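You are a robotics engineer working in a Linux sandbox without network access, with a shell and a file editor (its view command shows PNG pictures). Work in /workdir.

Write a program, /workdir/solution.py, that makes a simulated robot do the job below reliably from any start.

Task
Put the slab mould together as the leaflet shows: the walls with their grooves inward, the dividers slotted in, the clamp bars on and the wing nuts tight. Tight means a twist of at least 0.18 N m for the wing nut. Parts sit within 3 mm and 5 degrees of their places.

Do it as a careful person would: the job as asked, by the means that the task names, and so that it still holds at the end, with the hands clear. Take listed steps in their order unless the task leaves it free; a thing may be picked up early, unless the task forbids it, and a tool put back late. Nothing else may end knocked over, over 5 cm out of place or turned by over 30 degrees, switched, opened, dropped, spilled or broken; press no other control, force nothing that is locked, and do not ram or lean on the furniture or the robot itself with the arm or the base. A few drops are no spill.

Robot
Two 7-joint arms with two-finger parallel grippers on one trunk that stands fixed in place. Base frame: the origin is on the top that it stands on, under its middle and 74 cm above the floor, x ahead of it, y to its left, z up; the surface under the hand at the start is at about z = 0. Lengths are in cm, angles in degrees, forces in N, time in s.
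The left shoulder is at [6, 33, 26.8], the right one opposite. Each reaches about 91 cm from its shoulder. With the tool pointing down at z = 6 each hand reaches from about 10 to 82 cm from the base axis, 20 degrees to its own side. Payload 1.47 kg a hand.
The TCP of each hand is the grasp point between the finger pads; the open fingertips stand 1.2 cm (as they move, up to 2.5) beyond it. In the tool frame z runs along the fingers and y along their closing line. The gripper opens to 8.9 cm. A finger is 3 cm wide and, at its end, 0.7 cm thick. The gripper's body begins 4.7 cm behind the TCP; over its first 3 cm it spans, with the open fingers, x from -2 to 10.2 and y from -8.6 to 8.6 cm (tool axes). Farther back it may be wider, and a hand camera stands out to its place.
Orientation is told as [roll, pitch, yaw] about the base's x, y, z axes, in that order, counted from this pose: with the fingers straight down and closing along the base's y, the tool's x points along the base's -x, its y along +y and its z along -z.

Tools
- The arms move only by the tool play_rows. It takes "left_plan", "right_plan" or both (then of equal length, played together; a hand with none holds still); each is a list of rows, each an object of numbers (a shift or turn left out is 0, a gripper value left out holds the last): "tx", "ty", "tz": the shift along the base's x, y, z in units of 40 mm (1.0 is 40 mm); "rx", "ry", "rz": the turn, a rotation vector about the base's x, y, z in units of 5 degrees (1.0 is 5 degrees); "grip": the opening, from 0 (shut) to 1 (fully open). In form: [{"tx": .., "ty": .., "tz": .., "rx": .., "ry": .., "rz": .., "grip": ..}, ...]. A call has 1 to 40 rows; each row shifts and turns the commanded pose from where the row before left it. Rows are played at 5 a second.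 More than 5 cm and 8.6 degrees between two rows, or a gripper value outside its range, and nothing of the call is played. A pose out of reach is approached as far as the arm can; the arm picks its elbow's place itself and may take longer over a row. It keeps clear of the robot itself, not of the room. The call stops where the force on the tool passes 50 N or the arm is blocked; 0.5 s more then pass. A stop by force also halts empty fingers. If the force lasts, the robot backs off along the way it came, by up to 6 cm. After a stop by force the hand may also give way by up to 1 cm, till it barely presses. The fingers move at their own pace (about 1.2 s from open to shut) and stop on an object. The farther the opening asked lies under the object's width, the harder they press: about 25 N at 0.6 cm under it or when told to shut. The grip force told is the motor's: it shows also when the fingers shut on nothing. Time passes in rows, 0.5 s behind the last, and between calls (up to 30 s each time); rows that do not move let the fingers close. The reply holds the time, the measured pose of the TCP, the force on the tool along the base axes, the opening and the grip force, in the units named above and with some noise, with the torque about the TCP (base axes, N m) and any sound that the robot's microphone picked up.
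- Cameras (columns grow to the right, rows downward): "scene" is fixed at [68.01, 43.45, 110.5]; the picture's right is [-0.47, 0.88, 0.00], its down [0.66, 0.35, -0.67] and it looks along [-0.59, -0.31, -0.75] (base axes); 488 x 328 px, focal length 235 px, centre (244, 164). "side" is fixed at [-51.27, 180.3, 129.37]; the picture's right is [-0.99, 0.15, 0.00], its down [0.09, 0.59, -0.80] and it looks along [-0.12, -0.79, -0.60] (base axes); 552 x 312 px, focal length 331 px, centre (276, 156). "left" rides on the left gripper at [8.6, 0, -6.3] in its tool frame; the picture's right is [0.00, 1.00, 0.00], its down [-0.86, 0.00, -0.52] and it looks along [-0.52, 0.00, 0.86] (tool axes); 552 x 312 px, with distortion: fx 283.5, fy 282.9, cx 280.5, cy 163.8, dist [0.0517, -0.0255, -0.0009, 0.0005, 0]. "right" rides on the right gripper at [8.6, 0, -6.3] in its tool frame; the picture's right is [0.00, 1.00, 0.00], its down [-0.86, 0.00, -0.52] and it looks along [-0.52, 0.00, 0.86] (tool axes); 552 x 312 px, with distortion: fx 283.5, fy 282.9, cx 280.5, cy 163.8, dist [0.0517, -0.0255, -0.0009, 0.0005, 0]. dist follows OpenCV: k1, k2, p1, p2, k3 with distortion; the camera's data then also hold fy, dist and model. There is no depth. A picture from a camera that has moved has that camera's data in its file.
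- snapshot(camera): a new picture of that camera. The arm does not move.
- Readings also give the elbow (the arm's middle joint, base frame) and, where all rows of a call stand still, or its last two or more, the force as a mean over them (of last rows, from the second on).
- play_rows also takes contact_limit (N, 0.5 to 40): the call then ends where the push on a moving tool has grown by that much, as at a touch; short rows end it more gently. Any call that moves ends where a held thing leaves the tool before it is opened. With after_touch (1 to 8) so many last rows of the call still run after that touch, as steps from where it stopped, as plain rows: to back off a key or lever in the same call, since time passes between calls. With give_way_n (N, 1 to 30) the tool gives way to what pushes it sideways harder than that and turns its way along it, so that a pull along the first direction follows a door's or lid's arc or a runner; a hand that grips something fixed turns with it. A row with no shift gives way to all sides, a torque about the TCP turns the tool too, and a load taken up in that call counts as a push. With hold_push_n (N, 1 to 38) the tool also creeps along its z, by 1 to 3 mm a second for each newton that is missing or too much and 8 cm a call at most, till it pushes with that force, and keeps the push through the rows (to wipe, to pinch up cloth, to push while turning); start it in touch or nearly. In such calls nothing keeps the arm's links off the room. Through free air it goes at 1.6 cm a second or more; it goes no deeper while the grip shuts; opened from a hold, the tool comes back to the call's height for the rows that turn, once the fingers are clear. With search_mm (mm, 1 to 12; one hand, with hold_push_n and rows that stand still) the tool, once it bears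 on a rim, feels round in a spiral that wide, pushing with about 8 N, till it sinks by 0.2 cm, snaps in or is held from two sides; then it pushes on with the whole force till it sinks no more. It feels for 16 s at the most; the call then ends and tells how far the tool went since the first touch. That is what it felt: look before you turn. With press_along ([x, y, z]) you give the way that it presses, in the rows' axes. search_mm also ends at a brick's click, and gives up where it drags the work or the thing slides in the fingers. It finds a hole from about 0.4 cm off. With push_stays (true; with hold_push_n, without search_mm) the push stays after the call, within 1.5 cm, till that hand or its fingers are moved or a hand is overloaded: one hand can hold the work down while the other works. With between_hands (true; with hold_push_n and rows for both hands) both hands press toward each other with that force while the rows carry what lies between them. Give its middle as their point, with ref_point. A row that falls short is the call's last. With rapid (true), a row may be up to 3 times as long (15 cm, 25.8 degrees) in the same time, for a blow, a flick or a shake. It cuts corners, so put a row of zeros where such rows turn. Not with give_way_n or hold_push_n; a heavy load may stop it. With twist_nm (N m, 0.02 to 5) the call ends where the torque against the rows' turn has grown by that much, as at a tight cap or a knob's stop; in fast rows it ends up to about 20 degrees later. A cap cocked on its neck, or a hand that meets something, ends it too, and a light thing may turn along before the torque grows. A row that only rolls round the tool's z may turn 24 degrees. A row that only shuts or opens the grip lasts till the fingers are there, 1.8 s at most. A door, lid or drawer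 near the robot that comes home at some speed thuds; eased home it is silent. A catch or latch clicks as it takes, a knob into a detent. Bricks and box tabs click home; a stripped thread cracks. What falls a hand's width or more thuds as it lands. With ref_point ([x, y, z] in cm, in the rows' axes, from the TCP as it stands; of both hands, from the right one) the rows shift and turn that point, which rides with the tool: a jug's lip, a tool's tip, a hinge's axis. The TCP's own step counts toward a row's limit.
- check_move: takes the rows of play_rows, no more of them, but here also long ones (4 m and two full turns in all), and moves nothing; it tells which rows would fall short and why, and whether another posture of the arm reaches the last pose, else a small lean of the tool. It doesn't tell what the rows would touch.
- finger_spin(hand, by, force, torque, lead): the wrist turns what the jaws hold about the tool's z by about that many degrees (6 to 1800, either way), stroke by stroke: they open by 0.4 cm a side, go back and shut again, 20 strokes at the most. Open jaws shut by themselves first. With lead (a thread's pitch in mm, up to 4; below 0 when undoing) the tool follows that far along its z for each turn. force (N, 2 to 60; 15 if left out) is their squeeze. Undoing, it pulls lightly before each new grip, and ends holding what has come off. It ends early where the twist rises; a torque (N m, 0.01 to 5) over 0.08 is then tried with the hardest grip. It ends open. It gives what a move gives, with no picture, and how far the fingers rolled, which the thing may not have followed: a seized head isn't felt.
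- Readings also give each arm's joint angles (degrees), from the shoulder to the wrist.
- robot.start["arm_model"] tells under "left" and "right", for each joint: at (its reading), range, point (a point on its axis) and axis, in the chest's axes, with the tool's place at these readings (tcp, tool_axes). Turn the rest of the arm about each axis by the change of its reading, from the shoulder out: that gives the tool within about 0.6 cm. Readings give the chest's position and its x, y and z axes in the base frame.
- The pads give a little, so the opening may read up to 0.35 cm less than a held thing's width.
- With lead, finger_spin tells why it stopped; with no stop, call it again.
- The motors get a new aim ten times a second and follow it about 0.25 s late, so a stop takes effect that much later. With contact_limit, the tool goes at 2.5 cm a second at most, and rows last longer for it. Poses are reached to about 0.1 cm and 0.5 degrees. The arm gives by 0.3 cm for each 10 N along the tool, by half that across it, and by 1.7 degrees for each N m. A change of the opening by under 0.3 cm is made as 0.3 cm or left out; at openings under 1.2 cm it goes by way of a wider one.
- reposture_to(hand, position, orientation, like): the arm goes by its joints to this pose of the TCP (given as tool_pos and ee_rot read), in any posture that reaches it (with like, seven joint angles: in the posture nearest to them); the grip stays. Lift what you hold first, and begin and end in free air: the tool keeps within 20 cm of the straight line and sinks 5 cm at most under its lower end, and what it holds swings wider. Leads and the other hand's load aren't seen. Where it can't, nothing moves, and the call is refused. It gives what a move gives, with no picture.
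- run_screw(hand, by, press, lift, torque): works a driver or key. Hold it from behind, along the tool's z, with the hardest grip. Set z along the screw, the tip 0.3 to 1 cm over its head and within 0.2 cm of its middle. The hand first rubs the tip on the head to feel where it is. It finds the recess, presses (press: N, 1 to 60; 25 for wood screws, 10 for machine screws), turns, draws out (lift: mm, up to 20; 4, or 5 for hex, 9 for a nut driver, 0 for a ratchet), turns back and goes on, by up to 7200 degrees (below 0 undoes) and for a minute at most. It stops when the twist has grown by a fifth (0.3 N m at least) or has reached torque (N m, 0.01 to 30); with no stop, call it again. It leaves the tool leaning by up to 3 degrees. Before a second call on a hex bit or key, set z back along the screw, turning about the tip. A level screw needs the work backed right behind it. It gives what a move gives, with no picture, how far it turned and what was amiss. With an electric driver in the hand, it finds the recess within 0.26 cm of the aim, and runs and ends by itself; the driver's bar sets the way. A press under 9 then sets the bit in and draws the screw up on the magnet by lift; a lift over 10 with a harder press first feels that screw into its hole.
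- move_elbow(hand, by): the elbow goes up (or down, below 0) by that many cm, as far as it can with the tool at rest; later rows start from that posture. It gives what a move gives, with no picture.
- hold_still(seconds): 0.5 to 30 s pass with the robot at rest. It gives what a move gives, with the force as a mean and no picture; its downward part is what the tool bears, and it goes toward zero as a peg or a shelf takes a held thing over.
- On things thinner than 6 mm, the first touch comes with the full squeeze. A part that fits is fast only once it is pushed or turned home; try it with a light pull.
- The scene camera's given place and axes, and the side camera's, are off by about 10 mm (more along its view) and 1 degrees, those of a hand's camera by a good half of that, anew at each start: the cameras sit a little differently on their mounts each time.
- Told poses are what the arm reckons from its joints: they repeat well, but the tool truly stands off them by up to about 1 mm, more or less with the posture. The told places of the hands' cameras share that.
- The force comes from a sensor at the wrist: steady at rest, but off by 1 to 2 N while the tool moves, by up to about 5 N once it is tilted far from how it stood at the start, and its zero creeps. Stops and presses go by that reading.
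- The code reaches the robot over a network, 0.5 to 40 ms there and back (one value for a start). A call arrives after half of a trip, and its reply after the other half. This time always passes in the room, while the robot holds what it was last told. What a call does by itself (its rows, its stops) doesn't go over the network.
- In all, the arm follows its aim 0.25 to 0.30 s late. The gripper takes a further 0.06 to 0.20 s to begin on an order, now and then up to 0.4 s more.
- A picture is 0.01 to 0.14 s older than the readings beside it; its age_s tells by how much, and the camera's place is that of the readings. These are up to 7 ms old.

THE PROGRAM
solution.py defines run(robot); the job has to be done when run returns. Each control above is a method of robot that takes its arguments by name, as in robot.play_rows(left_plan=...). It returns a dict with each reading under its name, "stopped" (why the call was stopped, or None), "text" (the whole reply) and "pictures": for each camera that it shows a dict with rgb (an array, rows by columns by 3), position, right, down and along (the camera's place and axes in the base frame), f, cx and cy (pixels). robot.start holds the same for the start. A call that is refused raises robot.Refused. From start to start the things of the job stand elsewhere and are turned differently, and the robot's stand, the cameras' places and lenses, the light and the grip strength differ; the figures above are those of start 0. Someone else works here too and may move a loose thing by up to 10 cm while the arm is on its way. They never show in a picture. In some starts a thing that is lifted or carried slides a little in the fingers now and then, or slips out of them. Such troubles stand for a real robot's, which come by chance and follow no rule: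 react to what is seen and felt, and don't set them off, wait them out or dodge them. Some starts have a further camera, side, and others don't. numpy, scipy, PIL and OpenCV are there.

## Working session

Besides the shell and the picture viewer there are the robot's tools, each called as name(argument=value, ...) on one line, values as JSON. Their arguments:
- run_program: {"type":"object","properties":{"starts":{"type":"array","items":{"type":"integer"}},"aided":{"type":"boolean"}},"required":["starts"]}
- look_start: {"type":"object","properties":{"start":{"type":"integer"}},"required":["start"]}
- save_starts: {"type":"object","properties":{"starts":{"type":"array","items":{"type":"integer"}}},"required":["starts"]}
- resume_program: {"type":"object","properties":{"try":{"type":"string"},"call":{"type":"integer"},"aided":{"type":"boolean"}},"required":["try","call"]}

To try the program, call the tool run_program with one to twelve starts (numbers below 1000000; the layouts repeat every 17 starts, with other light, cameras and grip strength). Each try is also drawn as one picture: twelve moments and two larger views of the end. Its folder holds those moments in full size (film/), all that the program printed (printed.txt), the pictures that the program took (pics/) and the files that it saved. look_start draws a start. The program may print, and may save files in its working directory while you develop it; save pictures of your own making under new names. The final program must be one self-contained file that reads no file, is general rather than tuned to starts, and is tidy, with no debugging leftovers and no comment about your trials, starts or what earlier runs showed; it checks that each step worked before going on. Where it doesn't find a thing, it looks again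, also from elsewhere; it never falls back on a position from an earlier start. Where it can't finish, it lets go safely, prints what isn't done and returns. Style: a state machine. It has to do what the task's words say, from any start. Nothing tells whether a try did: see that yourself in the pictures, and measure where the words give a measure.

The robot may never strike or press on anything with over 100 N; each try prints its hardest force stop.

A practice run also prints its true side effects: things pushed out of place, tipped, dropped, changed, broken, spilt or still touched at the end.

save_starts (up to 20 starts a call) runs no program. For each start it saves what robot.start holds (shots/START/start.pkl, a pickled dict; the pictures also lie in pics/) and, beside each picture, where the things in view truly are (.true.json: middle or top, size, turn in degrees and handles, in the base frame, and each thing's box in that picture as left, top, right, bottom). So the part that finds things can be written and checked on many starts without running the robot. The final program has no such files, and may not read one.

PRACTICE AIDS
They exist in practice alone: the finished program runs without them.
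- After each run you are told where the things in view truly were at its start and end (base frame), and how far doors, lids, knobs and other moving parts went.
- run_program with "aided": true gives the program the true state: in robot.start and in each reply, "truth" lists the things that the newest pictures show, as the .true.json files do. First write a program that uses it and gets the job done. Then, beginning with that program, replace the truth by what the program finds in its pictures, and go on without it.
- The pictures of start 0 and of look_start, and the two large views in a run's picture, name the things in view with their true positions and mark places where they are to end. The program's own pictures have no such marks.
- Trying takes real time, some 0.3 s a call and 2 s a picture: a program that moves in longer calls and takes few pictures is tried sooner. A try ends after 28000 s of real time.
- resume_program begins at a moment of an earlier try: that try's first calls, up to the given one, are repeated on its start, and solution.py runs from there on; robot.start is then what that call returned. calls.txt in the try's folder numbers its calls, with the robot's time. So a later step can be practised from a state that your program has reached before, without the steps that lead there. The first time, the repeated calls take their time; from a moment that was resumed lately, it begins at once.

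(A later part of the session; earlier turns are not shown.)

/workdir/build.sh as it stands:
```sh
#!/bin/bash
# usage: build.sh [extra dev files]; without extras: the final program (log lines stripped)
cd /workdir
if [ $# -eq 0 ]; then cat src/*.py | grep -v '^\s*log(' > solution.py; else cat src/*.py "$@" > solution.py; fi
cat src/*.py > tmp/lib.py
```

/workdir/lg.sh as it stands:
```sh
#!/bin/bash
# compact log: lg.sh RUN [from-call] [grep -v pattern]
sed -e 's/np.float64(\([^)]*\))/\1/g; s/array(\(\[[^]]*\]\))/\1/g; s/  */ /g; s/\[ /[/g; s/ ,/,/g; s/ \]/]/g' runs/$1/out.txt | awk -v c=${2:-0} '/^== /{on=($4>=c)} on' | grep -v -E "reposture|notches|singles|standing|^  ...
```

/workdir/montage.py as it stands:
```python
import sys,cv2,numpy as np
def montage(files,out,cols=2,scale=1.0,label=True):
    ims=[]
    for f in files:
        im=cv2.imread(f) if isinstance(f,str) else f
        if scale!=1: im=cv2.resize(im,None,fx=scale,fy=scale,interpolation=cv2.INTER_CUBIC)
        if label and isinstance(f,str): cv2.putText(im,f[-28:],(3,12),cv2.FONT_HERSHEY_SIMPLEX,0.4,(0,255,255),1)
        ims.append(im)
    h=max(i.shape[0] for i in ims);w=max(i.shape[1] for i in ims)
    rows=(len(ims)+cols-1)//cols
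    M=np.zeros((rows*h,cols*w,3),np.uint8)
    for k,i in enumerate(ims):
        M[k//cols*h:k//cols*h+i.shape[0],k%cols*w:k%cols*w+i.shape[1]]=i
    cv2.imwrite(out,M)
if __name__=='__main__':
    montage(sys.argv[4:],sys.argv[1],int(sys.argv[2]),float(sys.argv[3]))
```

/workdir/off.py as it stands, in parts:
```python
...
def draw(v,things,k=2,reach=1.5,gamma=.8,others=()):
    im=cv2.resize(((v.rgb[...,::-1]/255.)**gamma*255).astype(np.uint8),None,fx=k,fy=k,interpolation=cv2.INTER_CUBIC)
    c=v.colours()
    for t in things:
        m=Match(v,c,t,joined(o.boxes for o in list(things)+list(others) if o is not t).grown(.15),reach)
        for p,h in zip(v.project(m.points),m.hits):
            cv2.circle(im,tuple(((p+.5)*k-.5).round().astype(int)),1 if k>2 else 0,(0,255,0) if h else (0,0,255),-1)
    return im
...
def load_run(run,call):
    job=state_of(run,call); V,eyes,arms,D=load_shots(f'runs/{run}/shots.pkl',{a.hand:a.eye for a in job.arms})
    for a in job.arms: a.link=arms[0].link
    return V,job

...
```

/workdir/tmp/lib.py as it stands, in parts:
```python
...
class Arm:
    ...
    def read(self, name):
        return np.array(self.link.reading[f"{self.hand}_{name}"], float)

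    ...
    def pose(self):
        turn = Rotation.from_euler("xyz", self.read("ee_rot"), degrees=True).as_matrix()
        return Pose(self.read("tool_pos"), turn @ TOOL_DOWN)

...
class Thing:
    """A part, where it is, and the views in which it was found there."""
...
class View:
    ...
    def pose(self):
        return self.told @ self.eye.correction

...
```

```bash
cd /workdir && ./lg.sh 028_start18 0 "peck|     at|line up|found" | head -90
```

```text
== look_around call 0 real 0 clock 0.0 shot 0
== calibrate call 25 real 34 clock 31.7 shot 10
 calibrate [0.3218947186446538, 0.9499654934437544] [60.335 -35.213 -0.175] 137.75923537796683 [[0.127, 0.166, -0.07, -0.61, -0.915, -0.322], [-0.029, 0.114, -0.597, -0.004, 0.068, -0.141]]
== survey call 69 real 101 clock 125.4 shot 21
 way right winding 2.0 19
 TROUBLE the right hand did not arrive: it fell short
 from [28.3 -8.2 8.4 125.9 2. 62. 16.8] goal [34.009 -0.478 22.361] [49.241 -7.243 0. 125.668 0.007 61.565 -70.832]
 at right [34.59 -1.55 23.27] [0. 1.7 -68.] [38.3 -9.2 8.2 126.2 3.2 62.2 -67.] F [-0.1 0.6 0.4] T [-0.1 -0.02 0.] w 8.88 0.1
 right hand out of reach, approached as far as the arm can: row 23 (row 23: the arm would meet the other arm; short by 0.7 cm and 4.0 degrees)
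 way right winding 2.0 20
 nut? 0.52 q 0.80 [31.233 -8.973 0.9] [31.315 -9.286 0.405] 6
 nut? 0.49 q 0.81 [42.711 -50.123 0.9] [42.853 -50.125 0.374] 6
 nut? 0.48 q 0.74 [42.495 2.404 0.9] [42.363 2.73 0.328] 6
 nut? 0.45 q 0.67 [27.266 -38.931 0.9] [27.127 -38.545 0.299] 6
 nut? 0.13 q 0.13 [115.694 -45.314 0.9] [116.8 -44.724 0.397] 3
 nut? 0.13 q 0.21 [55.245 16.57 0.9] [55.428 17.428 0.173] 4
 eyes [[0.133, 0.17, -0.062, -0.59, -0.912, -0.329], [-0.033, 0.088, -0.59, -0.033, 0.079, -0.119]] [0.94, 0.98, 0.99, 1.0, 0.99, 0.83, 0.94, 0.93, 0.94, 0.98] base [60.343 -35.216 -0.191] 137.7297544
== make_room call 100 real 254 clock 206.2 shot 28
 slide [0. 0. 0.]
== choose call 100 real 285 clock 206.2 shot 28
 plan long wall [50.191 -20.525 3.137] [('right', [-1.6, 0., 4.825], [0., 0., -1.], 0.4, [0., 8.8, 2.], 0)] [] None
== hover call 100 real 291 clock 206.2 shot 28
 refit q 1.00 0.98 [201. 52.] [0.003 -0.02 -0.009 0. 0. 0.019] [0.007 0.002 0.01 0. 0. 0.02]
 relocated [50.175 -20.513 3.128] [-0.016 0.012 -0.009] [0. -0. 0.019]
== pick_up call 104 real 311 clock 242.5 shot 29
 down False ([0.019, 0.027, 0.038], [0.025, 0.083, -0.096])
 gripped 1.19 1.2 ([0.009, 0.027, 0.018], [0.025, 0.083, -0.196])
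== line_up call 109 real 318 clock 251.2 shot 29
 refit q 0.80 0.70 [83. 18.] [0.101 -0.016 0. 0. -0. -0.082] [0.004 0.006 0. 0. 0. 0.047]
 mould q 1.00 n 480 [0.027 0.004 0.011 -0.046 0.034 0.008] [0.005 0.005 0.007 0.048 0.033 0.031]
 rest True -0.019 ([-0.2, 0.2, -0.4], [-0.11, -0.07, -0.01])
 refit q 0.92 0.67 [83. 16.] [-0.014 0.016 0. -0. 0. -0.005] [0.004 0.005 0. 0. 0. 0.045]
 mould q 0.84 n 151 [0.022 0.067 0.055 -0.013 -0.022 0.077] [0.006 0.005 0.011 0.066 0.064 0.042]
 refit q 0.91 0.75 [82. 18.] [0.034 -0.021 0. -0. -0. 0.01] [0.004 0.006 0. 0. 0. 0.046]
 mould q 0.86 n 148 [-0.033 0.022 0.028 -0.023 -0.04 -0.05] [0.007 0.005 0.012 0.066 0.065 0.043]
== seat call 134 real 353 clock 284.6 shot 32
 at -0.49 [-0.026 0.007 0.313]
 pressed [0. 0.] -0.01 [[-0.612, 0.525, -0.3], [-0.12, 0.013, 0.01]]
== let_go call 142 real 364 clock 296.7 shot 32
 press long wall [6.48 -0.009 7.47] 0.043 [-1.5 1.4 2.7]
 mould q 0.91 n 735 [0.001 -0.05 0.032 -0.032 -0.081 0.088] [0.004 0.003 0.006 0.02 0.031 0.016]
 long wall [-0.053 0.009 0.] 0.12
== choose call 151 real 374 clock 309.9 shot 33
 plan long wall [46.667 -17. 3.142] [('right', [-1.6, 0., 4.825], [0., 0., -1.], 0.5, [0., -8.8, 2.], 0)] [] None
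== hover call 151 real 374 clock 309.9 shot 33
 refit q 1.00 0.98 [201. 52.] [0.028 -0.011 -0.004 0. -0. 0.016] [0.006 0.002 0.01 0. 0. 0.02]
 relocated [46.639 -17.012 3.138] [-0.027 -0.012 -0.004] [-0. 0. 0.016]
== pick_up call 155 real 378 clock 317.2 shot 34
 down False ([-0.066, 0.018, 0.087], [0.138, 0.068, 0.003])
 gripped 1.19 1.2 ([-0.036, -0.022, 0.007], [0.067, -0.003, 0.003])
== line_up call 160 real 384 clock 325.7 shot 34
 refit q 0.91 0.94 [83. 16.] [-0.069 -0.008 -0. -0. -0. -0.173] [0.006 0.005 0. 0. 0. 0.046]
 mould q 1.00 n 368 [-0.057 -0.023 0.004 -0.034 0.006 0.02] [0.005 0.004 0.007 0.055 0.039 0.032]
 rest True -0.003 ([-0.2, 0.6, -0.3], [-0.12, -0.01, -0.02])
 refit q 1.00 0.94 [83. 16.] [0.015 -0.003 -0. -0. 0. 0.101] [0.005 0.005 0. 0. 0. 0.043]
 mould q 0.90 n 135 [0.048 -0.003 -0.035 0.012 -0.012 -0.03] [0.008 0.007 0.016 0.062 0.066 0.05]
 refit q 1.00 0.94 [83. 16.] [-0.02 0.001 -0. -0. 0. -0.075] [0.005 0.005 0. 0. 0. 0.043]
 mould q 0.92 n 135 [0.004 0.006 -0.037 0.014 -0.015 -0.013] [0.008 0.007 0.015 0.061 0.066 0.048]
== seat call 180 real 411 clock 351.8 shot 37
 at -0.53 [-0.009 -0.021 0.271]
 pressed [0. 0.] 0.04 [[0.545, -0.451, -0.4], [0.111, 0.101, -0.02]]
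== let_go call 184 real 418 clock 359.2 shot 37
 press long wall [6.48 -0.004 7.47] 0.117 [0.1 0.6 0.2]
 mould q 0.88 n 646 [-0.034 -0.001 -0.01 0.068 -0.048 -0.006] [0.005 0.003 0.007 0.023 0.038 0.016]
 long wall [-0.079 0.018 -0.] -0.01
 long wall [-0.025 -0.007 -0.] -0.04
== choose call 193 real 428 clock 372.4 shot 38
 plan short wall [43.122 -13.473 3.13] [('right', [-1.5, 0., 4.825], [0., 0., -1.], 0.1, [9., 0., 2.], 0)] [] None
== hover call 193 real 429 clock 372.4 shot 38
 refit q 1.00 0.98 [137. 45.] [0.007 0.017 0.028 0. -0. 0.074] [0.005 0.003 0.01 0. 0. 0.034]
 relocated [43.129 -13.49 3.157] [0.007 -0.017 0.028] [-0. 0. 0.074]
== pick_up call 197 real 435 clock 380.7 shot 39
 down False ([0.054, 0.086, 0.067], [0.01, 0.042, -0.174])
 gripped 1.19 1.2 ([0.064, 0.086, 0.097], [0.01, 0.042, -0.174])
== line_up call 202 real 442 clock 389.2 shot 39
 refit q 0.92 0.95 [44. 18.] [0.033 0.04 -0. -0. -0. -0.159] [0.003 0.008 0. 0. 0. 0.098]
 mould q 0.95 n 553 [0.007 -0.036 0.029 -0.071 -0.059 -0.08] [0.003 0.005 0.006 0.031 0.029 0.017]
 rest True -0.135 ([0.4, 0.7, -0.5], [-0.11, 0.04, -0.01])
 refit q 0.90 0.95 [42. 18.] [0.085 -0.008 -0. -0. -0. 0.116] [0.003 0.008 0. 0. 0. 0.089]
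 mould q 0.94 n 321 [0.017 0.051 0.036 -0.04 -0.029 -0.044] [0.004 0.006 0.006 0.041 0.036 0.023]
 refit q 0.90 0.95 [42. 18.] [-0.039 0.005 -0. -0. -0. -0.02] [0.003 0.008 0. 0. 0. 0.088]
 mould q 0.93 n 313 [-0.006 -0.03 0.022 -0.025 -0.076 0.059] [0.003 0.006 0.006 0.043 0.037 0.025]
== seat call 230 real 477 clock 423.4 shot 42
 at -0.45 [0.028 -0.065 4.547]
 pressed [0. 0.] 0.08 [[0.128, -0.289, -0.1], [0.015, 0.028, 0.]]
== let_go call 235 real 489 clock 437.2 shot 42
 press short wall [5.111 -0.009 7.478] 0.091 [-0.1 0.2 0.5]
 mould q 0.94 n 686 [0.015 -0.01 0.024 -0.085 -0.02 0.002] [0.002 0.005 0.005 0.028 0.019 0.015]
 long wall [-0.057 0.027 0.] 0.15
 long wall [-0.054 -0.002 0.] -0.11
```

```bash
cd /workdir && for s in 17 18 19 20 21 22 23 24 25 28 30 33; do echo "--- $s"; grep -E "^  rest" runs/028_start$s/out.txt | head -8 | sed -e 's/array//g; s/  */ /g' | cut -c1-110; done
```

```text
--- 17
 rest True -0.047 (([ 0.1, -0.6, -0.1]), ([ 0.02, -0.06, -0.02]))
 rest True -0.032 (([ 0. , 0.2, -0.5]), ([ 0.01, -0.08, 0.03]))
 rest True -0.035 (([ 0.2, 0.1, -0.6]), ([-0.02, 0.01, 0.03]))
 rest True 0.017 (([-0.1, 0. , 0.1]), ([-0.02, 0. , 0.01]))
 rest True -0.067 (([0.5, 0.7, 0.6]), ([-0.1 , 0.03, 0.02]))
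 rest True -0.011 (([0.3, 0.3, 0.7]), ([-0.11, 0.06, 0.01]))
 rest True 0.018 (([0.6, 0.8, 0.2]), ([-0.12, 0.08, 0.01]))
 rest True 0.017 (([0.5, 0. , 0. ]), ([0.08, 0.05, 0.02]))
--- 18
 rest True -0.019 (([-0.2, 0.2, -0.4]), ([-0.11, -0.07, -0.01]))
 rest True -0.003 (([-0.2, 0.6, -0.3]), ([-0.12, -0.01, -0.02]))
 rest True -0.135 (([ 0.4, 0.7, -0.5]), ([-0.11, 0.04, -0.01]))
 rest False -0.646 (([-1.1, 0.1, 3.3]), ([ 0.24, -0.22, 0.05]))
 rest False -0.732 (([-1.2, 0.6, 3.7]), ([ 0.24, -0.19, 0.09]))
 rest False -0.738 (([-0.8, -0.1, 3.5]), ([ 0.19, -0.25, -0.01]))
 rest False -0.751 (([-1.3, 0.4, 2.9]), ([ 0.21, -0.18, 0.09]))
 rest False -0.748 (([-0.8, 0.2, 2.7]), ([ 0.13, -0.23, 0. ]))
--- 19
 rest True 0.011 (([ 0.1, -0.5, -0.6]), ([0.14, 0.05, 0. ]))
 rest True -0.008 (([-0.4, 0.1, -0.6]), ([ 0.06, -0.08, -0.02]))
 rest True 0.173 (([-0.6, 0.4, 0.6]), ([ 0.02, -0.23, 0.02]))
 rest False -0.835 (([ 0.6, -0.1, 2.3]), ([-0.06, 0.23, 0.02]))
 rest False -0.822 (([ 0.7, -0.6, 2.6]), ([0.02, 0.26, 0.03]))
 rest False -0.909 (([-0.2, -0.9, 2.2]), ([0.02, 0.18, 0.03]))
 rest False -0.871 (([ 0. , -0.3, 1.9]), ([0. , 0.13, 0.01]))
 rest False -0.959 (([0. , 0.1, 1.3]), ([ 0.03, 0.14, -0.04]))
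--- 20
 rest True -0.071 (([ 0.4, 0.2, -0.1]), ([ 0.03, 0.03, -0.01]))
 rest True 0.026 (([ 0.2, -0.1, 0. ]), ([0.01, 0.05, 0. ]))
 rest True 0.069 (([ 0.3, 0.5, -0.3]), ([-0.08, 0.09, 0. ]))
 rest True 0.023 (([-0.2, -0.4, 0.1]), ([ 0.02, -0.09, -0.01]))
 rest True -0.046 (([0.4, 0.1, 0.4]), ([-0.06, 0.05, 0. ]))
 rest True -0.023 (([ 0.6, -0.6, 0.3]), ([0.07, 0.1 , 0. ]))
 rest True -0.088 (([ 0.5, -0.2, 1. ]), ([ 0.01, 0.02, -0.01]))
 rest True -0.024 (([0.5, 0.1, 0.2]), ([-0.08, 0.21, 0.01]))
--- 21
 rest True -0.022 (([0.4, 0.3, 0. ]), ([0.03, 0.1 , 0. ]))
 rest True -0.066 (([ 0.6, 0.5, -0.2]), ([0.01, 0.12, 0.01]))
 rest True -0.094 (([ 0.6, 0.2, -0.3]), ([-0.03, 0.09, 0. ]))
 rest True -0.037 (([ 0.5, -0.1, 0.1]), ([-0.05, 0.02, -0.04]))
--- 22
 rest True 0.018 (([-0.1, 0. , 0.1]), ([ 0.01, -0.04, 0.01]))
 rest True -0.061 (([0. , 0.8, 0.5]), ([ 0. , -0.03, -0.01]))
 rest True 0.003 (([-0.2, 0.5, 0.9]), ([-0.1 , -0.03, 0.03]))
 rest False -0.774 (([-0.9, 0. , 4.5]), ([-0.15, -0.38, -0.05]))
 rest False -0.873 (([-0.8, 0.1, 4.2]), ([-0.12, -0.33, -0.02]))
 rest False -0.875 (([-1.1, 0.3, 3.7]), ([-0.12, -0.31, -0.03]))
 rest False -0.885 (([-1., 0., 4.]), ([-0.08, -0.34, -0.02]))
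 rest False -0.887 (([ 0.3, -0.8, 2.6]), ([-0.08, -0.26, -0.07]))
--- 23
 rest True -0.047 (([-0.2, -0.5, -0.2]), ([ 0.08, 0. , -0.01]))
 rest True 0.197 (([-0.2, -0.8, 1. ]), ([-0.05, 0.03, -0.03]))
 rest True 0.005 (([ 0.2, -0.2, -0.2]), ([ 0. , -0.06, -0.03]))
 rest True 0.014 (([ 0.3, 0.2, -0.2]), ([-0.01, 0. , 0. ]))
 rest True -0.127 (([-0.1, -1.5, 0. ]), ([-0.01, 0. , 0. ]))
 rest True -0.015 (([ 0.3, -0.4, -0.3]), ([ 0.05, 0.02, -0.01]))
 rest True -0.043 (([ 0.1, -0.4, 0.3]), ([ 0.07, -0.02, 0. ]))
 rest True 0.003 (([ 0.1, -1. , 0.7]), ([ 0.06, 0.04, -0.01]))
--- 24
 rest True -0.029 (([-0.4, 0. , 0.5]), ([-0.05, -0.01, -0.01]))
 rest True -0.093 (([-0.4, -0.2, 0.1]), ([-0.06, -0.01, -0.01]))
 rest True -0.01 (([-0.1, 0.1, 0.3]), ([ 0.01, -0.03, -0.01]))
 rest True -0.093 (([-0.5, -0.5, -0.5]), ([ 0.05, -0.09, 0. ]))
 rest True -0.158 (([ 0.3, -0.4, 1.8]), ([ 0.15, -0.06, -0.04]))
 rest True -0.181 (([ 0.4, -0.2, 0.5]), ([ 0.01, -0.13, 0. ]))
 rest True -0.068 (([-0.9, 0. , 1.3]), ([-0.01, -0.23, 0. ]))
 rest True 0.009 (([-0.7, -0.3, -1.1]), ([ 0.02, -0.02, -0.01]))
--- 25
 rest True -0.043 (([-0.3, -0.3, 0.8]), ([-0.11, -0.01, -0.01]))
 rest True -0.03 (([-0.1, -0.4, 1.1]), ([-0.1, 0. , 0. ]))
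 rest False -0.834 (([-0.5, -0.8, 2.9]), ([ 0.04, -0.19, 0.01]))
 rest False -0.93 (([-0.5, -0.7, 3.1]), ([ 0.01, -0.2 , 0. ]))
 rest False -0.939 (([-0.5, -0.3, 2.5]), ([ 0.03, -0.19, 0.03]))
 rest False -0.885 (([0. , 0.5, 1.7]), ([ 0.05, -0.15, 0.06]))
 rest False -0.92 (([-0.5, -0.6, 2.9]), ([ 0.03, -0.2 , 0. ]))
 rest False -0.977 (([ 0.2, -0.2, 0.6]), ([ 0.07, -0.03, 0.03]))
--- 28
 rest True -0.028 (([ 0.3, 0.4, -0.2]), ([-0.02, 0.01, 0. ]))
 rest True -0.043 (([ 0.6, 0.3, -0.2]), ([ 0.02, 0.06, -0.01]))
 rest True 0.049 (([0.1, 0. , 0.1]), ([ 0.02, 0.11, -0.01]))
 rest True -0.211 (([0. , 0.1, 0.6]), ([ 0. , -0.08, 0. ]))
 rest True -0.232 (([-1. , -0.5, 1.9]), ([ 0.18, -0.08, 0.04]))
 rest True -0.132 (([-0.3, -0.7, 1.9]), ([ 0.07, -0.2 , 0. ]))
 rest True -0.072 (([-0.5, -0.2, 1.2]), ([ 0.04, -0.14, 0.01]))
 rest True -0.003 (([-0.8, -0.2, 0.6]), ([ 0.04, -0.18, 0.01]))
--- 30
 rest True -0.015 (([-0.2, -0.2, 0. ]), ([ 0.12, -0.06, 0. ]))
 rest True -0.035 (([-0.6, -0.3, 0.5]), ([ 0. , -0.05, -0.01]))
 rest True 0.001 (([-0.2, -0.2, -0.8]), ([ 0.03, -0.04, 0.01]))
 rest False -0.849 (([-0.2, -0.2, 2.9]), ([ 0.02, -0.25, 0. ]))
 rest False -0.806 (([-0.7, 0. , 3.4]), ([ 0.11, -0.25, 0.04]))
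 rest False -0.781 (([-0.8, -0.7, 3. ]), ([ 0.05, -0.26, -0.01]))
 rest False -0.857 (([-0.9, 0.3, 3.6]), ([ 0.03, -0.28, 0.05]))
 rest False -0.834 (([-0.8, -0.4, 2.6]), ([ 0.08, -0.23, 0. ]))
--- 33
 rest True -0.034 (([-0.2, 0.3, 0. ]), ([-0.05, -0.06, 0. ]))
 rest True -0.077 (([-0.8, 0.5, 0.8]), ([-0.13, -0.12, 0.02]))
 rest True 0.051 (([-0.1, 0.4, 0.6]), ([-0.04, -0.06, 0.01]))
 rest True 0.0 (([-0.2, 0.5, -0.2]), ([-0.04, -0.09, -0.01]))
 rest True -0.112 (([-0.1, 2.7, 0.9]), ([ 0.07, -0.01, -0.02]))
 rest True -0.039 (([-0.1, 0.2, 1. ]), ([-0.06, -0.12, -0.04]))
 rest True -0.072 (([-3.4, 0. , 1.1]), ([ 0.03, -0.1 , -0.03]))
 rest True 0.021 (([-0.8, -0.2, -0.6]), ([ 0.06, -0.14, -0.03]))
```

```bash
cd /workdir && ./lg.sh 028_start18 240 "peck|     at|line up|found" | head -50; cat show.py off.py
```

```text
== choose call 244 real 500 clock 450.4 shot 43
 plan short wall [39.572 -9.953 3.124] [('right', [-1.5, 0., 4.825], [0., 0., -1.], 0.5, [-9., 0., 2.], 0)] [] None
== hover call 244 real 500 clock 450.4 shot 43
 refit q 1.00 0.98 [137. 46.] [0.008 0.082 0.039 0. -0. 0.012] [0.005 0.003 0.01 0. 0. 0.035]
 relocated [39.624 -10.017 3.163] [0.052 -0.064 0.039] [-0. 0. 0.012]
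== pick_up call 247 real 504 clock 456.5 shot 44
 down False ([0.072, -0.042, -0.028], [-0.122, -0.215, 0.072])
 gripped 1.19 1.2 ([0.082, -0.042, -0.008], [-0.122, -0.215, 0.072])
== line_up call 252 real 512 clock 464.9 shot 44
 refit q 0.81 0.95 [50. 18.] [-0.03 -0.066 -0. 0. -0. 0.] [0.003 0.005 0. 0. 0. 0.073]
 mould q 0.98 n 498 [-0.032 0.023 0.005 -0.026 -0.02 -0.012] [0.004 0.005 0.006 0.036 0.038 0.018]
 rest False -0.646 ([-1.1, 0.1, 3.3], [0.24, -0.22, 0.05])
 TROUBLE the short wall did not meet the mould
== regroup call 259 real 529 clock 480.8 shot 45
== line_up call 260 real 531 clock 484.0 shot 45
 refit q 0.70 0.82 [51. 20.] [-0.142 -0.008 -0. -0. -0. -0.294] [0.003 0.008 0. 0. 0. 0.091]
 mould q 0.96 n 492 [-0.005 -0.019 0.006 -0.015 -0.035 -0.055] [0.004 0.006 0.006 0.037 0.039 0.019]
 rest False -0.732 ([-1.2, 0.6, 3.7], [0.24, -0.19, 0.09])
 TROUBLE the short wall did not meet the mould
== regroup call 266 real 541 clock 493.4 shot 46
== line_up call 267 real 544 clock 496.6 shot 46
 refit q 0.72 0.90 [51. 18.] [-0.05 0.003 -0. -0. -0. 0.003] [0.003 0.008 0. 0. 0. 0.098]
 mould q 0.99 n 501 [0.007 0.012 -0.018 -0.069 -0.021 -0.098] [0.004 0.005 0.006 0.036 0.038 0.018]
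 rest False -0.738 ([-0.8, -0.1, 3.5], [0.19, -0.25, -0.01])
 TROUBLE the short wall did not meet the mould
== regroup call 273 real 553 clock 506.1 shot 47
== line_up call 274 real 555 clock 509.3 shot 47
 refit q 0.68 0.82 [51. 20.] [-0.001 -0.015 -0. -0. -0. -0.102] [0.003 0.009 0. 0. 0. 0.099]
 mould q 0.97 n 496 [-0.018 0.017 -0. -0.038 -0.034 0.016] [0.004 0.005 0.006 0.036 0.038 0.017]
 rest False -0.751 ([-1.3, 0.4, 2.9], [0.21, -0.18, 0.09])
 TROUBLE the short wall did not meet the mould
== regroup call 280 real 564 clock 518.8 shot 48
== line_up call 281 real 567 clock 521.9 shot 48
 refit q 0.71 0.90 [51. 18.] [-0.001 0.024 -0. -0. -0. 0.104] [0.003 0.009 0. 0. 0. 0.099]
 mould q 0.98 n 425 [0.024 -0.003 -0.013 -0.045 -0.013 -0.013] [0.004 0.006 0.006 0.037 0.038 0.018]
 rest False -0.748 ([-0.8, 0.2, 2.7], [0.13, -0.23, 0.])
 TROUBLE the short wall did not meet the mould
== regroup call 287 real 576 clock 531.4 shot 49
== line_up call 288 real 579 clock 534.6 shot 49
 refit q 0.61 0.82 [51. 20.] [-0.011 -0.013 -0. -0. -0. -0.162] [0.003 0.009 0. 0. 0. 0.099]
 mould q 0.98 n 446 [0.001 0.014 0.003 -0.022 -0.035 -0.021] [0.004 0.005 0.006 0.036 0.038 0.018]
 rest False -0.812 ([-0.7, 0.2, 2.8], [0.11, -0.21, 0.])
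 TROUBLE the short wall did not meet the mould
== regroup call 294 real 588 clock 544.0 shot 50
== line_up call 295 real 591 clock 547.0 shot 50
 refit q 0.61 0.90 [51. 18.] [0.018 0.007 -0. -0. -0. -0.045] [0.003 0.009 0. 0. 0. 0.101]
 mould q 0.98 n 454 [-0.013 -0.02 -0.022 -0.035 -0.007 -0.003] [0.004 0.005 0.006 0.036 0.037 0.018]
 rest False -0.76 ([-0.4, 0.4, 2.5], [0.16, -0.09, 0.05])
 TROUBLE the short wall did not meet the mould
== regroup call 301 real 600 clock 556.4 shot 51
import pickle,cv2,sys
sys.path.insert(0,'.')
from montage import montage
D=pickle.load(open(f'runs/{sys.argv[1]}/shots.pkl','rb'))
k=float(sys.argv[2]); ims=[D['shots'][int(i)]['picture']['rgb'][...,::-1].copy() for i in sys.argv[3:]]
montage([cv2.resize(((i/255.)**.75*255).astype('uint8'),None,fx=k,fy=k,interpolation=cv2.INTER_CUBIC) for i in ims],'tmp/m1.png',2 if k>1 else 3)
import sys,json,glob,os,pickle,time
exec(open('/workdir/tmp/lib.py').read())
log=print
from montage import montage
np.set_printoptions(precision=3,suppress=True,linewidth=200)
CAM=Pose([8.64,0,-6.24],np.c_[[0,1,0],[-.8552,0,-.5182],[-.5182,0,.8552]])
def load_view(png,eye,opening=8.87):
    j=json.load(open(png[:-4]+'.json')); j['rgb']=cv2.imread(png)[...,::-1].copy()
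    v=View(j,eye,Boxes()); v.robot_boxes=gripper_boxes(opening).placed(v.told@CAM.inv()).grown(.2); v.name=os.path.basename(png); return v
def draw(v,things,k=2,reach=1.5,gamma=.8,others=()):
    im=cv2.resize(((v.rgb[...,::-1]/255.)**gamma*255).astype(np.uint8),None,fx=k,fy=k,interpolation=cv2.INTER_CUBIC)
    c=v.colours()
    for t in things:
        m=Match(v,c,t,joined(o.boxes for o in list(things)+list(others) if o is not t).grown(.15),reach)
        for p,h in zip(v.project(m.points),m.hits):
            cv2.circle(im,tuple(((p+.5)*k-.5).round().astype(int)),1 if k>2 else 0,(0,255,0) if h else (0,0,255),-1)
    return im
def edge_report(views,thing,others=()):
    """mean outward offset in cm for every straight edge"""
    o=thing.outline; key=np.round(np.c_[o.outward,(o.points*o.outward).sum(1),o.points[:,2]],2); acc={}
    for v in views:
        m=Match(v,v.colours(),thing,joined(x.boxes for x in others if x is not thing).grown(.15),2)
        rate=(m.pull*(o.outward[m.index]@thing.pose.R.T)).sum(1)
        for i,d,r,s in zip(m.index,m.offset,rate,m.strength):
            if s>3: acc.setdefault(tuple(key[i]),[]).append((d/r,d))
    for k,a in sorted(acc.items()):
        a=np.array(a)
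        if len(a)>8: print('  n',np.array(k[:2]),'at',k[3],'z',k[4],'N',len(a),'cm %.3f px %.2f mad %.2f'%(np.median(a[:,0]),np.median(a[:,1]),np.median(abs(a[:,1]-np.median(a[:,1])))))
class FakeRobot:
    def __init__(s,start): s.start=start
def load_shots(path,eyes=None):
    D=pickle.load(open(path,'rb')); link=Link(FakeRobot(D['start'])); arms=[Arm(link,h) for h in HANDS]
    eyes=eyes or {h:Eye() for h in HANDS}; V=[]
    for s in D['shots']:
        link.reading.update(s['reading']); a=arms[HANDS.index(s['hand'])]; o=arms[1-HANDS.index(s['hand'])]
        fingers=finger_boxes(a.opening)
        v=View(s['picture'],eyes[s['hand']],TRUNK+o.boxes()+a.pedestal+fingers.placed(a.pose).grown(.15)); v.hand=s['hand']; v.truth=s['reading'].get('truth',[]); v.tag=s.get('tag'); v.tool=a.pose; V.append(v)
    return V,eyes,arms,D
def gray(a,k=1):
    lo,hi=np.percentile(a,[.2,99.9]); im=np.clip((a-lo)/(hi-lo),0,1)*255
    return cv2.resize(cv2.cvtColor(im.astype(np.uint8),cv2.COLOR_GRAY2BGR),None,fx=k,fy=k)
def all_truth(V):
    T=[]
    for v in V:
        for t in v.truth:
            if not any(t['name']==u['name'] and np.allclose(t['centre'],u['centre'],atol=.3) for u in T): T.append(t)
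    return T
import base64,zlib,io
def state_of(run,call,link=None):
    S=pickle.load(open(f'runs/{run}/states.pkl','rb'))
    class U(pickle.Unpickler):
        def persistent_load(s,k): return link if k=='link' else None if k=='view' else globals()[k]
    return U(io.BytesIO(zlib.decompress(base64.b64decode(S[call])))).load()[0]
def load_run(run,call):
    job=state_of(run,call); V,eyes,arms,D=load_shots(f'runs/{run}/shots.pkl',{a.hand:a.eye for a in job.arms})
    for a in job.arms: a.link=arms[0].link
    return V,job

def job_at(run,call):
    D=pickle.load(open(f'runs/{run}/shots.pkl','rb')); link=Link(FakeRobot(D['start'])); job=state_of(run,call,link)
    link.reading.update(getattr(job,'reading',{})); upgrade(job); return job
def put(arm,pose,opening=None):
    r=arm.link.reading; r[arm.hand+'_tool_pos']=pose.p; r[arm.hand+'_ee_rot']=Rotation.from_matrix(pose.R@TOOL_DOWN).as_euler('xyz',degrees=True); r[arm.hand+'_joint angles']=arm.chain.solve(pose,True)
    if opening is not None: r[arm.hand+'_gripper_width']=opening

def upgrade(job):
    room=job.room
    room.__dict__.setdefault('chance',np.random.default_rng(0))
    for a in job.arms: a.__dict__.setdefault('balked',False); c=functools.partial(Boxes.column,*a.chain.shoulder[:2]); a.stem=c(6.4,0,1.5)+c(5,0,33)
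    m=room.mould
    if m:
        m.__dict__.setdefault('untried',[m.steps[-1][c] for c in (0,3,1,2)]*2)
        for p in m.places: p.home=THREAD_TOP if p.kind is NUT else p.pose.p[2]
    if 'other_work' not in room.__dict__:
        f=room.fixtures; foot=Pose(f.centres[2],f.axes[2])@Pose((0,-29.75,-75))
        room.fixtures=leaflet_boxes(foot)+wall_boxes(foot)+Boxes(f.centres[3:],f.axes[3:],f.halves[3:]); room.other_work=leaflet_boxes(foot,36,120)
        parts=[t for t in room.loose if t.kind in (ONE_SLOT,TWO_SLOT)]
        if parts: room.other_work+=Holder(parts,job.bench,21.5,1.75).beyond
```

```bash
cd /workdir && cat src/e_camera.py; grep -n "def refit" -A32 src/f_find.py src/f_strays.py src/f_nuts.py | head -80
```

```text
# ---------------------------------------------------------------- pictures

class Eye:
    """What has been learnt about a hand's camera: how it sits on its mount, and its colour cast."""

    def __init__(self):
        self.error = np.zeros(6)
        self.balance = np.ones(3, np.float32)

    @property
    def correction(self):
        return Pose(self.error[:3], spin(self.error[3:]))


class View:
    """One picture of a hand's camera, with the robot's parts that stood in its way."""

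    def __init__(self, picture, eye, robot_boxes):
        self.rgb = np.asarray(picture["rgb"], np.uint8)
        self.eye, self.robot_boxes = eye, robot_boxes
        axes = np.c_[picture["right"], picture["down"], picture["along"]]
        self.told = Pose(picture["position"], Rotation.from_matrix(axes).as_matrix())
        self.focal = np.array([picture["f"], picture.get("fy", picture["f"])], float)
        self.centre = np.array([picture["cx"], picture["cy"]], float) - 0.5
        self.lens = np.array(picture.get("dist", np.zeros(5)), float)
        self.size = np.array(self.rgb.shape[1::-1])

    @property
    def pose(self):
        return self.told @ self.eye.correction

    def colours(self, blur=0.7):
        return cv2.GaussianBlur(self.rgb * self.eye.balance, (0, 0), blur)

    def project(self, points):
        """Pixels of points; those behind the camera or far off its axis land outside the picture."""
        local = self.pose.local(points)
        x, y = np.moveaxis(local[..., :2] / np.maximum(local[..., 2:], 1e-3), -1, 0)
        k1, k2, p1, p2, k3 = self.lens
        r2 = np.minimum(x * x + y * y, 2.0)
        gain = 1 + r2 * (k1 + r2 * (k2 + r2 * k3))
        bent = np.stack([x * gain + 2 * p1 * x * y + p2 * (r2 + 2 * x * x),
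                         y * gain + 2 * p2 * x * y + p1 * (r2 + 2 * y * y)], -1)
        return np.where((r2 < 2.0)[..., None], bent * self.focal + self.centre, -1000.0)

    def within(self, pixels, border=2.0):
        return ((pixels > border) & (pixels < self.size - 1 - border)).all(-1)

    def free_mask(self, others=Boxes()):
        """1 where neither the robot nor one of the other boxes is in the picture."""
        mask = np.pad(np.ones(self.size[::-1] - 4, np.float32), 2)
        for corners in self.pose.local((self.robot_boxes + others).corners()):
            front, back = corners[corners[:, 2] > 0.5], corners[corners[:, 2] <= 0.5]
            if len(front):
                cuts = [a + (b - a) * (a[2] - 0.5) / (a[2] - b[2]) for a in front for b in back]
                points = np.vstack([front] + cuts)
                pixels = points[:, :2] / points[:, 2:] * self.focal * 1.015 + self.centre
                cv2.fillConvexPoly(mask, cv2.convexHull(pixels.round().astype(np.int32)), 0.0)
        return mask


def sample(image, pixels, how=cv2.INTER_LINEAR):
    """Values of an image at pixels given as a table (rows, columns, 2)."""
    return cv2.remap(image, pixels.astype(np.float32), None, how)


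# ---------------------------------------------------------------- fitting edges

GLARE = 0.17  # pixels by which a bright face seems larger than it is


class Match:
    """The edges in a view that lie nearest to a thing's outline."""

    def __init__(self, view, colours, thing, blockers, reach):
        outline, camera = thing.outline, view.pose
        edges = outline.seen_from(thing.pose.local(camera.p))
        points = thing.pose(edges)
        at = view.project(points)
        along = view.project(thing.pose(edges + 0.05 * outline.along)) - at
        scale = np.linalg.norm(along, axis=1) / 0.05 + 1e-9
        along /= 0.05 * scale[:, None]
        normal = along[:, ::-1] * [-1, 1]
        outward = view.project(thing.pose(edges + 0.05 * outline.outward)) - at
        normal *= np.sign((normal * outward).sum(1))[:, None]
        foot = view.project(thing.pose(edges - outline.depth[:, None] * outline.normal))
        flank = ((foot - at) * normal).sum(1)
        usable = view.within(at, reach + 3) & ((flank < 0.3) | (flank > 4) | (scale > 15))
        usable &= (outline.inset * scale > 2) | (outline.inset > 0.08) & (scale > 12) & (outline.inset * scale > 1.2)
        keep = np.flatnonzero(usable)
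        blockers = blockers + view.robot_boxes + thing.boxes.grown(-0.03)
        keep = keep[~blockers.hide(thing.pose(outline.points[keep]), camera.p)]
        self.index, self.points = keep, points[keep]
        self.crosswise = np.abs(outline.along[keep, 0]) < 0.7
        self.offset, self.strength = self._search(colours, at[keep], normal[keep], along[keep],
                                                  outline.tint[keep], reach)
        local, normal = camera.local(self.points), normal[keep]
        pull = np.c_[normal, -(normal * local[:, :2]).sum(1) / local[:, 2]] * view.focal[0] / local[:, 2:]
        self.pull = pull @ camera.R.T

    @staticmethod
    def _search(colours, at, normal, along, tint, reach):
        """Offset in pixels and strength of the best step across each point."""
        if not len(at):
            return np.zeros(0), np.zeros(0)
        offsets = np.arange(-round(2 * reach) - 2, round(2 * reach) + 3) / 2
        line = at[:, None] + offsets[:, None] * normal[:, None]
        profile = sum(sample(colours, line + side * along[:, None], cv2.INTER_CUBIC) for side in (-1, 0, 1)) / 3
        step = profile[:, :-2] - profile[:, 2:]
        size = np.linalg.norm(step, axis=2) * ((step * tint[:, None]).sum(2) > 0)
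        before, peak, after = size[:, :-2], size[:, 1:-1], size[:, 2:]
        offsets = offsets[2:-2]
        merit = peak * ((peak >= before) & (peak > after) & (before > 0) & (after > 0))
        best = np.arange(len(at)), np.argmax(merit * np.exp(-(offsets / reach) ** 2), 1)
        bend = np.minimum(before[best] - 2 * peak[best] + after[best], -1e-6)
        between = np.clip(0.25 * (before[best] - after[best]) / bend, -0.5, 0.5)
        return offsets[best[1]] + between - GLARE, merit[best]

    @property
    def hits(self):
        return (np.abs(self.offset) < 0.8) & (self.strength > 3)

    def rates(self, centre, axes):
        """How the outline's pixels move with a shift (cm) and a turn (degrees) in these axes."""
        return np.c_[self.pull @ axes, np.radians(np.cross(self.points - centre, self.pull)) @ axes]


class Group:
    """Things that a fit moves as one, and how far they may be off: 3 shifts and 3 turns in given axes."""

    def __init__(self, things, doubt, frame=None):
        self.things, self.doubt = list(things), np.maximum(np.array(doubt, float), 1e-4)
        self.frame = frame or self.things[0].pose
        self.total = np.zeros(6)
        self.seen, self.hits = np.zeros((2, 2))
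        self.spread = self.doubt

    def move(self, step):
        motion = self.frame @ Pose(step[:3], spin(step[3:])) @ self.frame.inv()
        for thing in self.things:
            thing.pose = motion @ thing.pose
        self.total += step

    @property
    def quality(self):
        """Share of the outline in sight that was found in its place."""
        return self.hits.sum() / max(self.seen.sum(), 20)

    @property
    def ends_quality(self):
        """The same for the edges that run across, which alone tell the place lengthwise."""
        return (self.hits[1] + 1) / (self.seen[1] + 2)

    @property
    def found(self):
        return self.quality > 0.5 and self.ends_quality > 0.3


RESTING = (1.0, 1.0, 0.0, 0.0, 0.0, 4.0)
MOUNT_DOUBT = np.array([0.6, 0.6, 1.2, 0.7, 0.7, 0.7])
COARSE, FINE = (7, 5, 3, 2, 1.5), (3, 2, 1.5)


def fit(views, groups, scenery=(), eyes=(), reaches=COARSE):
    """Moves the groups, and corrects the eyes, till the outlines lie on the edges in the views."""
    pictures = [view.colours() for view in views]
    moving = [thing for group in groups for thing in group.things]
    everything = moving + [thing for thing in scenery if thing not in moving]
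    doubt = np.concatenate([group.doubt for group in groups] + [MOUNT_DOUBT] * len(eyes))
    for reach in reaches:
        tables, offsets, weights = [], [], []
        for place, group in enumerate(groups):
            group.seen, group.hits = np.zeros((2, 2))
            for thing in (thing for thing in group.things if thing.kind.outlines):
                blockers = joined(other.boxes for other in everything if other is not thing).grown(0.15)
                for view, colours in zip(views, pictures):
                    match = Match(view, colours, thing, blockers, reach)
                    table = np.zeros((len(match.points), len(doubt)))
                    table[:, 6 * place:6 * place + 6] = match.rates(group.frame.p, group.frame.R)
                    if view.eye in eyes:
                        first = 6 * (len(groups) + eyes.index(view.eye))
                        table[:, first:first + 6] = -match.rates(view.pose.p, view.pose.R)
                    tables.append(table)
                    offsets.append(match.offset)
                    weights.append(np.clip((match.strength - 2) / 8, 0, 1) / 0.5 ** 2)
                    group.seen += np.bincount(match.crosswise, minlength=2)
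                    group.hits += np.bincount(match.crosswise, match.hits, 2)
        table, offset, weight = np.vstack(tables), np.concatenate(offsets), np.concatenate(weights)
        total = np.concatenate([group.total for group in groups] + [eye.error for eye in eyes])
        step = np.zeros(len(doubt))
        for scale in np.geomspace(reach, reach / 5, 5):
            trust = weight / (1 + ((offset - table @ step) / scale) ** 2)
            normal = table.T @ (table * trust[:, None]) + np.diag(doubt ** -2)
            step = np.linalg.solve(normal, table.T @ (trust * offset) - total / doubt ** 2)
        spread = np.sqrt(np.diag(np.linalg.inv(normal))).reshape(-1, 6)
        for group, own, own_spread in zip(groups, step.reshape(-1, 6), spread):
            group.move(own)
            group.spread = own_spread
        for eye, own in zip(eyes, step.reshape(-1, 6)[len(groups):]):
            eye.error = eye.error + own
src/f_strays.py:77:def refit(thing, views, doubt, frame, scenery=()):
src/f_strays.py-78-    """Moves a part to where the views show it, by the doubt in a frame; tells whether they do."""
src/f_strays.py-79-    others = [other for other in scenery if other is not thing]
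src/f_strays.py-80-    if thing.kind is NUT:
src/f_strays.py-81-        sight = NutSight(views, thing.middle, joined(other.boxes for other in others))
src/f_strays.py-82-        if not sight.views:
src/f_strays.py-83-            return False
src/f_strays.py-84-        pose = sight.adjust(thing.pose, doubt, frame)
src/f_strays.py-85-        found = sight.quality(pose) > 0.5
src/f_strays.py-86-        log('   refit nut q %.2f' % sight.quality(pose), len(sight.views), thing.pose.gap(pose))
src/f_strays.py-87-    else:
src/f_strays.py-88-        group = Group([Thing(thing.kind, thing.pose)], doubt, frame)
src/f_strays.py-89-        fit(views, [group], others)
src/f_strays.py-90-        pose, found = group.things[0].pose, group.found
src/f_strays.py-91-        log('   refit q %.2f %.2f' % (group.quality, group.ends_quality), group.seen, group.total, group.spread)
src/f_strays.py-92-    if found:
src/f_strays.py-93-        thing.pose = pose
src/f_strays.py-94-    return found
src/f_strays.py-95-
src/f_strays.py-96-
src/f_strays.py-97-def relocate(thing, view, scenery):
src/f_strays.py-98-    """Takes a close view of a resting part into account; tells whether the part is still there."""
src/f_strays.py-99-    if thing.kind is NUT:
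src/f_strays.py-100-        sight = NutSight([view] + thing.views, thing.middle, joined(t.boxes for t in scenery if t is not thing))
src/f_strays.py-101-        if len(sight.views) > 1:
src/f_strays.py-102-            before, thing.pose = thing.pose, sight.locate(thing.middle, 0.3)[1].pose
src/f_strays.py-103-            thing.relabel(before.R)
src/f_strays.py-104-    return refit(thing, [view], (1, 1, 0.03, 0, 0, 3), thing.stance, scenery)
```

```bash
cd /workdir && ./build.sh && cat > t30.py <<'E'
exec(open('off.py').read())
run,call,shot=sys.argv[1],int(sys.argv[2]),int(sys.argv[3])
V,job=load_run(run,call)
v=V[shot]
for t in v.truth: print(t['name'],t['centre'],t.get('turn'), {k:x for k,x in t.items() if k not in('name','centre','box','turn')})
m=job.mould
for t in m.things: print('EST',t.kind.name,t.middle,t.pose.yaw)
for a in job.arms:
    if a.held: 
        l=Thing(a.held.kind,v.tool@a.held.pose); print('HELD',l.middle,l.pose.yaw,a.held.pose.p)
        cv2.imwrite('tmp/m1.png',draw(v,m.things+[l],k=3))
E
python t30.py 028_start18 260 44
```

```text
slab mould base [60.2, -35.3, 4.7] None {'size': [24.4, 24.8, 9.4], 'yaw': -42.0, 'tilt': 0, 'foot_top_z': [0.0, 9.4]}
long wall [66.2, -28.8, 4.5] None {'size': [21.6, 1.2, 5.0], 'yaw': 138.0, 'tilt': 0, 'foot_top_z': [2.0, 7.0]}
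short wall [66.9, -41.4, 14.4] None {'size': [17.1, 1.2, 5.0], 'yaw': 48.0, 'tilt': 0, 'foot_top_z': [11.9, 16.9]}
one-slot divider [72.7, -54.4, 3.0] None {'size': [17.1, 0.4, 4.4], 'yaw': -135.0, 'tilt': 0, 'foot_top_z': [0.8, 5.2]}
clamp bar [76.6, -62.6, 1.4] None {'size': [24.4, 2.2, 1.2], 'yaw': -135.0, 'tilt': 0, 'foot_top_z': [0.8, 2.0]}
long wall [54.3, -41.8, 4.5] None {'size': [21.6, 1.2, 5.0], 'yaw': -42.0, 'tilt': 0, 'foot_top_z': [2.0, 7.0]}
short wall [53.7, -29.2, 4.5] None {'size': [17.1, 1.2, 5.0], 'yaw': -132.0, 'tilt': 0, 'foot_top_z': [2.0, 7.0]}
one-slot divider [75.3, -57.0, 3.0] None {'size': [17.1, 0.4, 4.4], 'yaw': -135.0, 'tilt': 0, 'foot_top_z': [0.8, 5.2]}
clamp bar [80.3, -66.2, 1.4] None {'size': [24.4, 2.2, 1.2], 'yaw': -135.0, 'tilt': 0, 'foot_top_z': [0.8, 2.0]}
two-slot divider [70.0, -51.8, 3.0] None {'size': [17.5, 0.4, 4.4], 'yaw': -135.0, 'tilt': 0, 'foot_top_z': [0.8, 5.2]}
wing nut [42.8, -50.1, 0.6] None {'size': [3.5, 1.7, 2.1], 'yaw': 129.0, 'tilt': 102, 'foot_top_z': [-0.7, 2.0]}
parts holder [74.3, -60.3, 1.0] None {'size': [21.5, 28.0, 2.0], 'yaw': -45.0, 'tilt': 0, 'foot_top_z': [0.0, 2.0]}
leaflet [78.0, -15.5, 13.3] None {'size': [42.0, 19.3, 26.5], 'yaw': -46.0, 'tilt': 0, 'foot_top_z': [0.0, 26.5]}
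parts holder [42.8, -17.5, 1.0] None {'size': [20.0, 28.0, 2.0], 'yaw': -45.0, 'tilt': 0, 'foot_top_z': [0.0, 2.0]}
soap blackberry [97.9, -59.1, 1.4] None {'size': [2.1, 2.1, 2.1], 'yaw': -45.0, 'tilt': 0, 'foot_top_z': [0.4, 2.5]}
green cake slice [93.1, -67.5, 3.1] None {'size': [5.2, 6.0, 5.4], 'yaw': 135.0, 'tilt': 0, 'foot_top_z': [0.4, 5.9]}
EST base [ 60.316 -35.246   0.814] 137.82708518256
EST long wall [ 54.432 -41.809   4.314] -42.11884270177493
EST long wall [ 66.296 -28.758   4.314] 137.65793936496323
EST short wall [ 53.709 -29.19    4.314] -132.2849939198676
HELD [ 66.976 -41.326  14.209] 47.700054506504074 [-1.437 -0.066  4.836]
```

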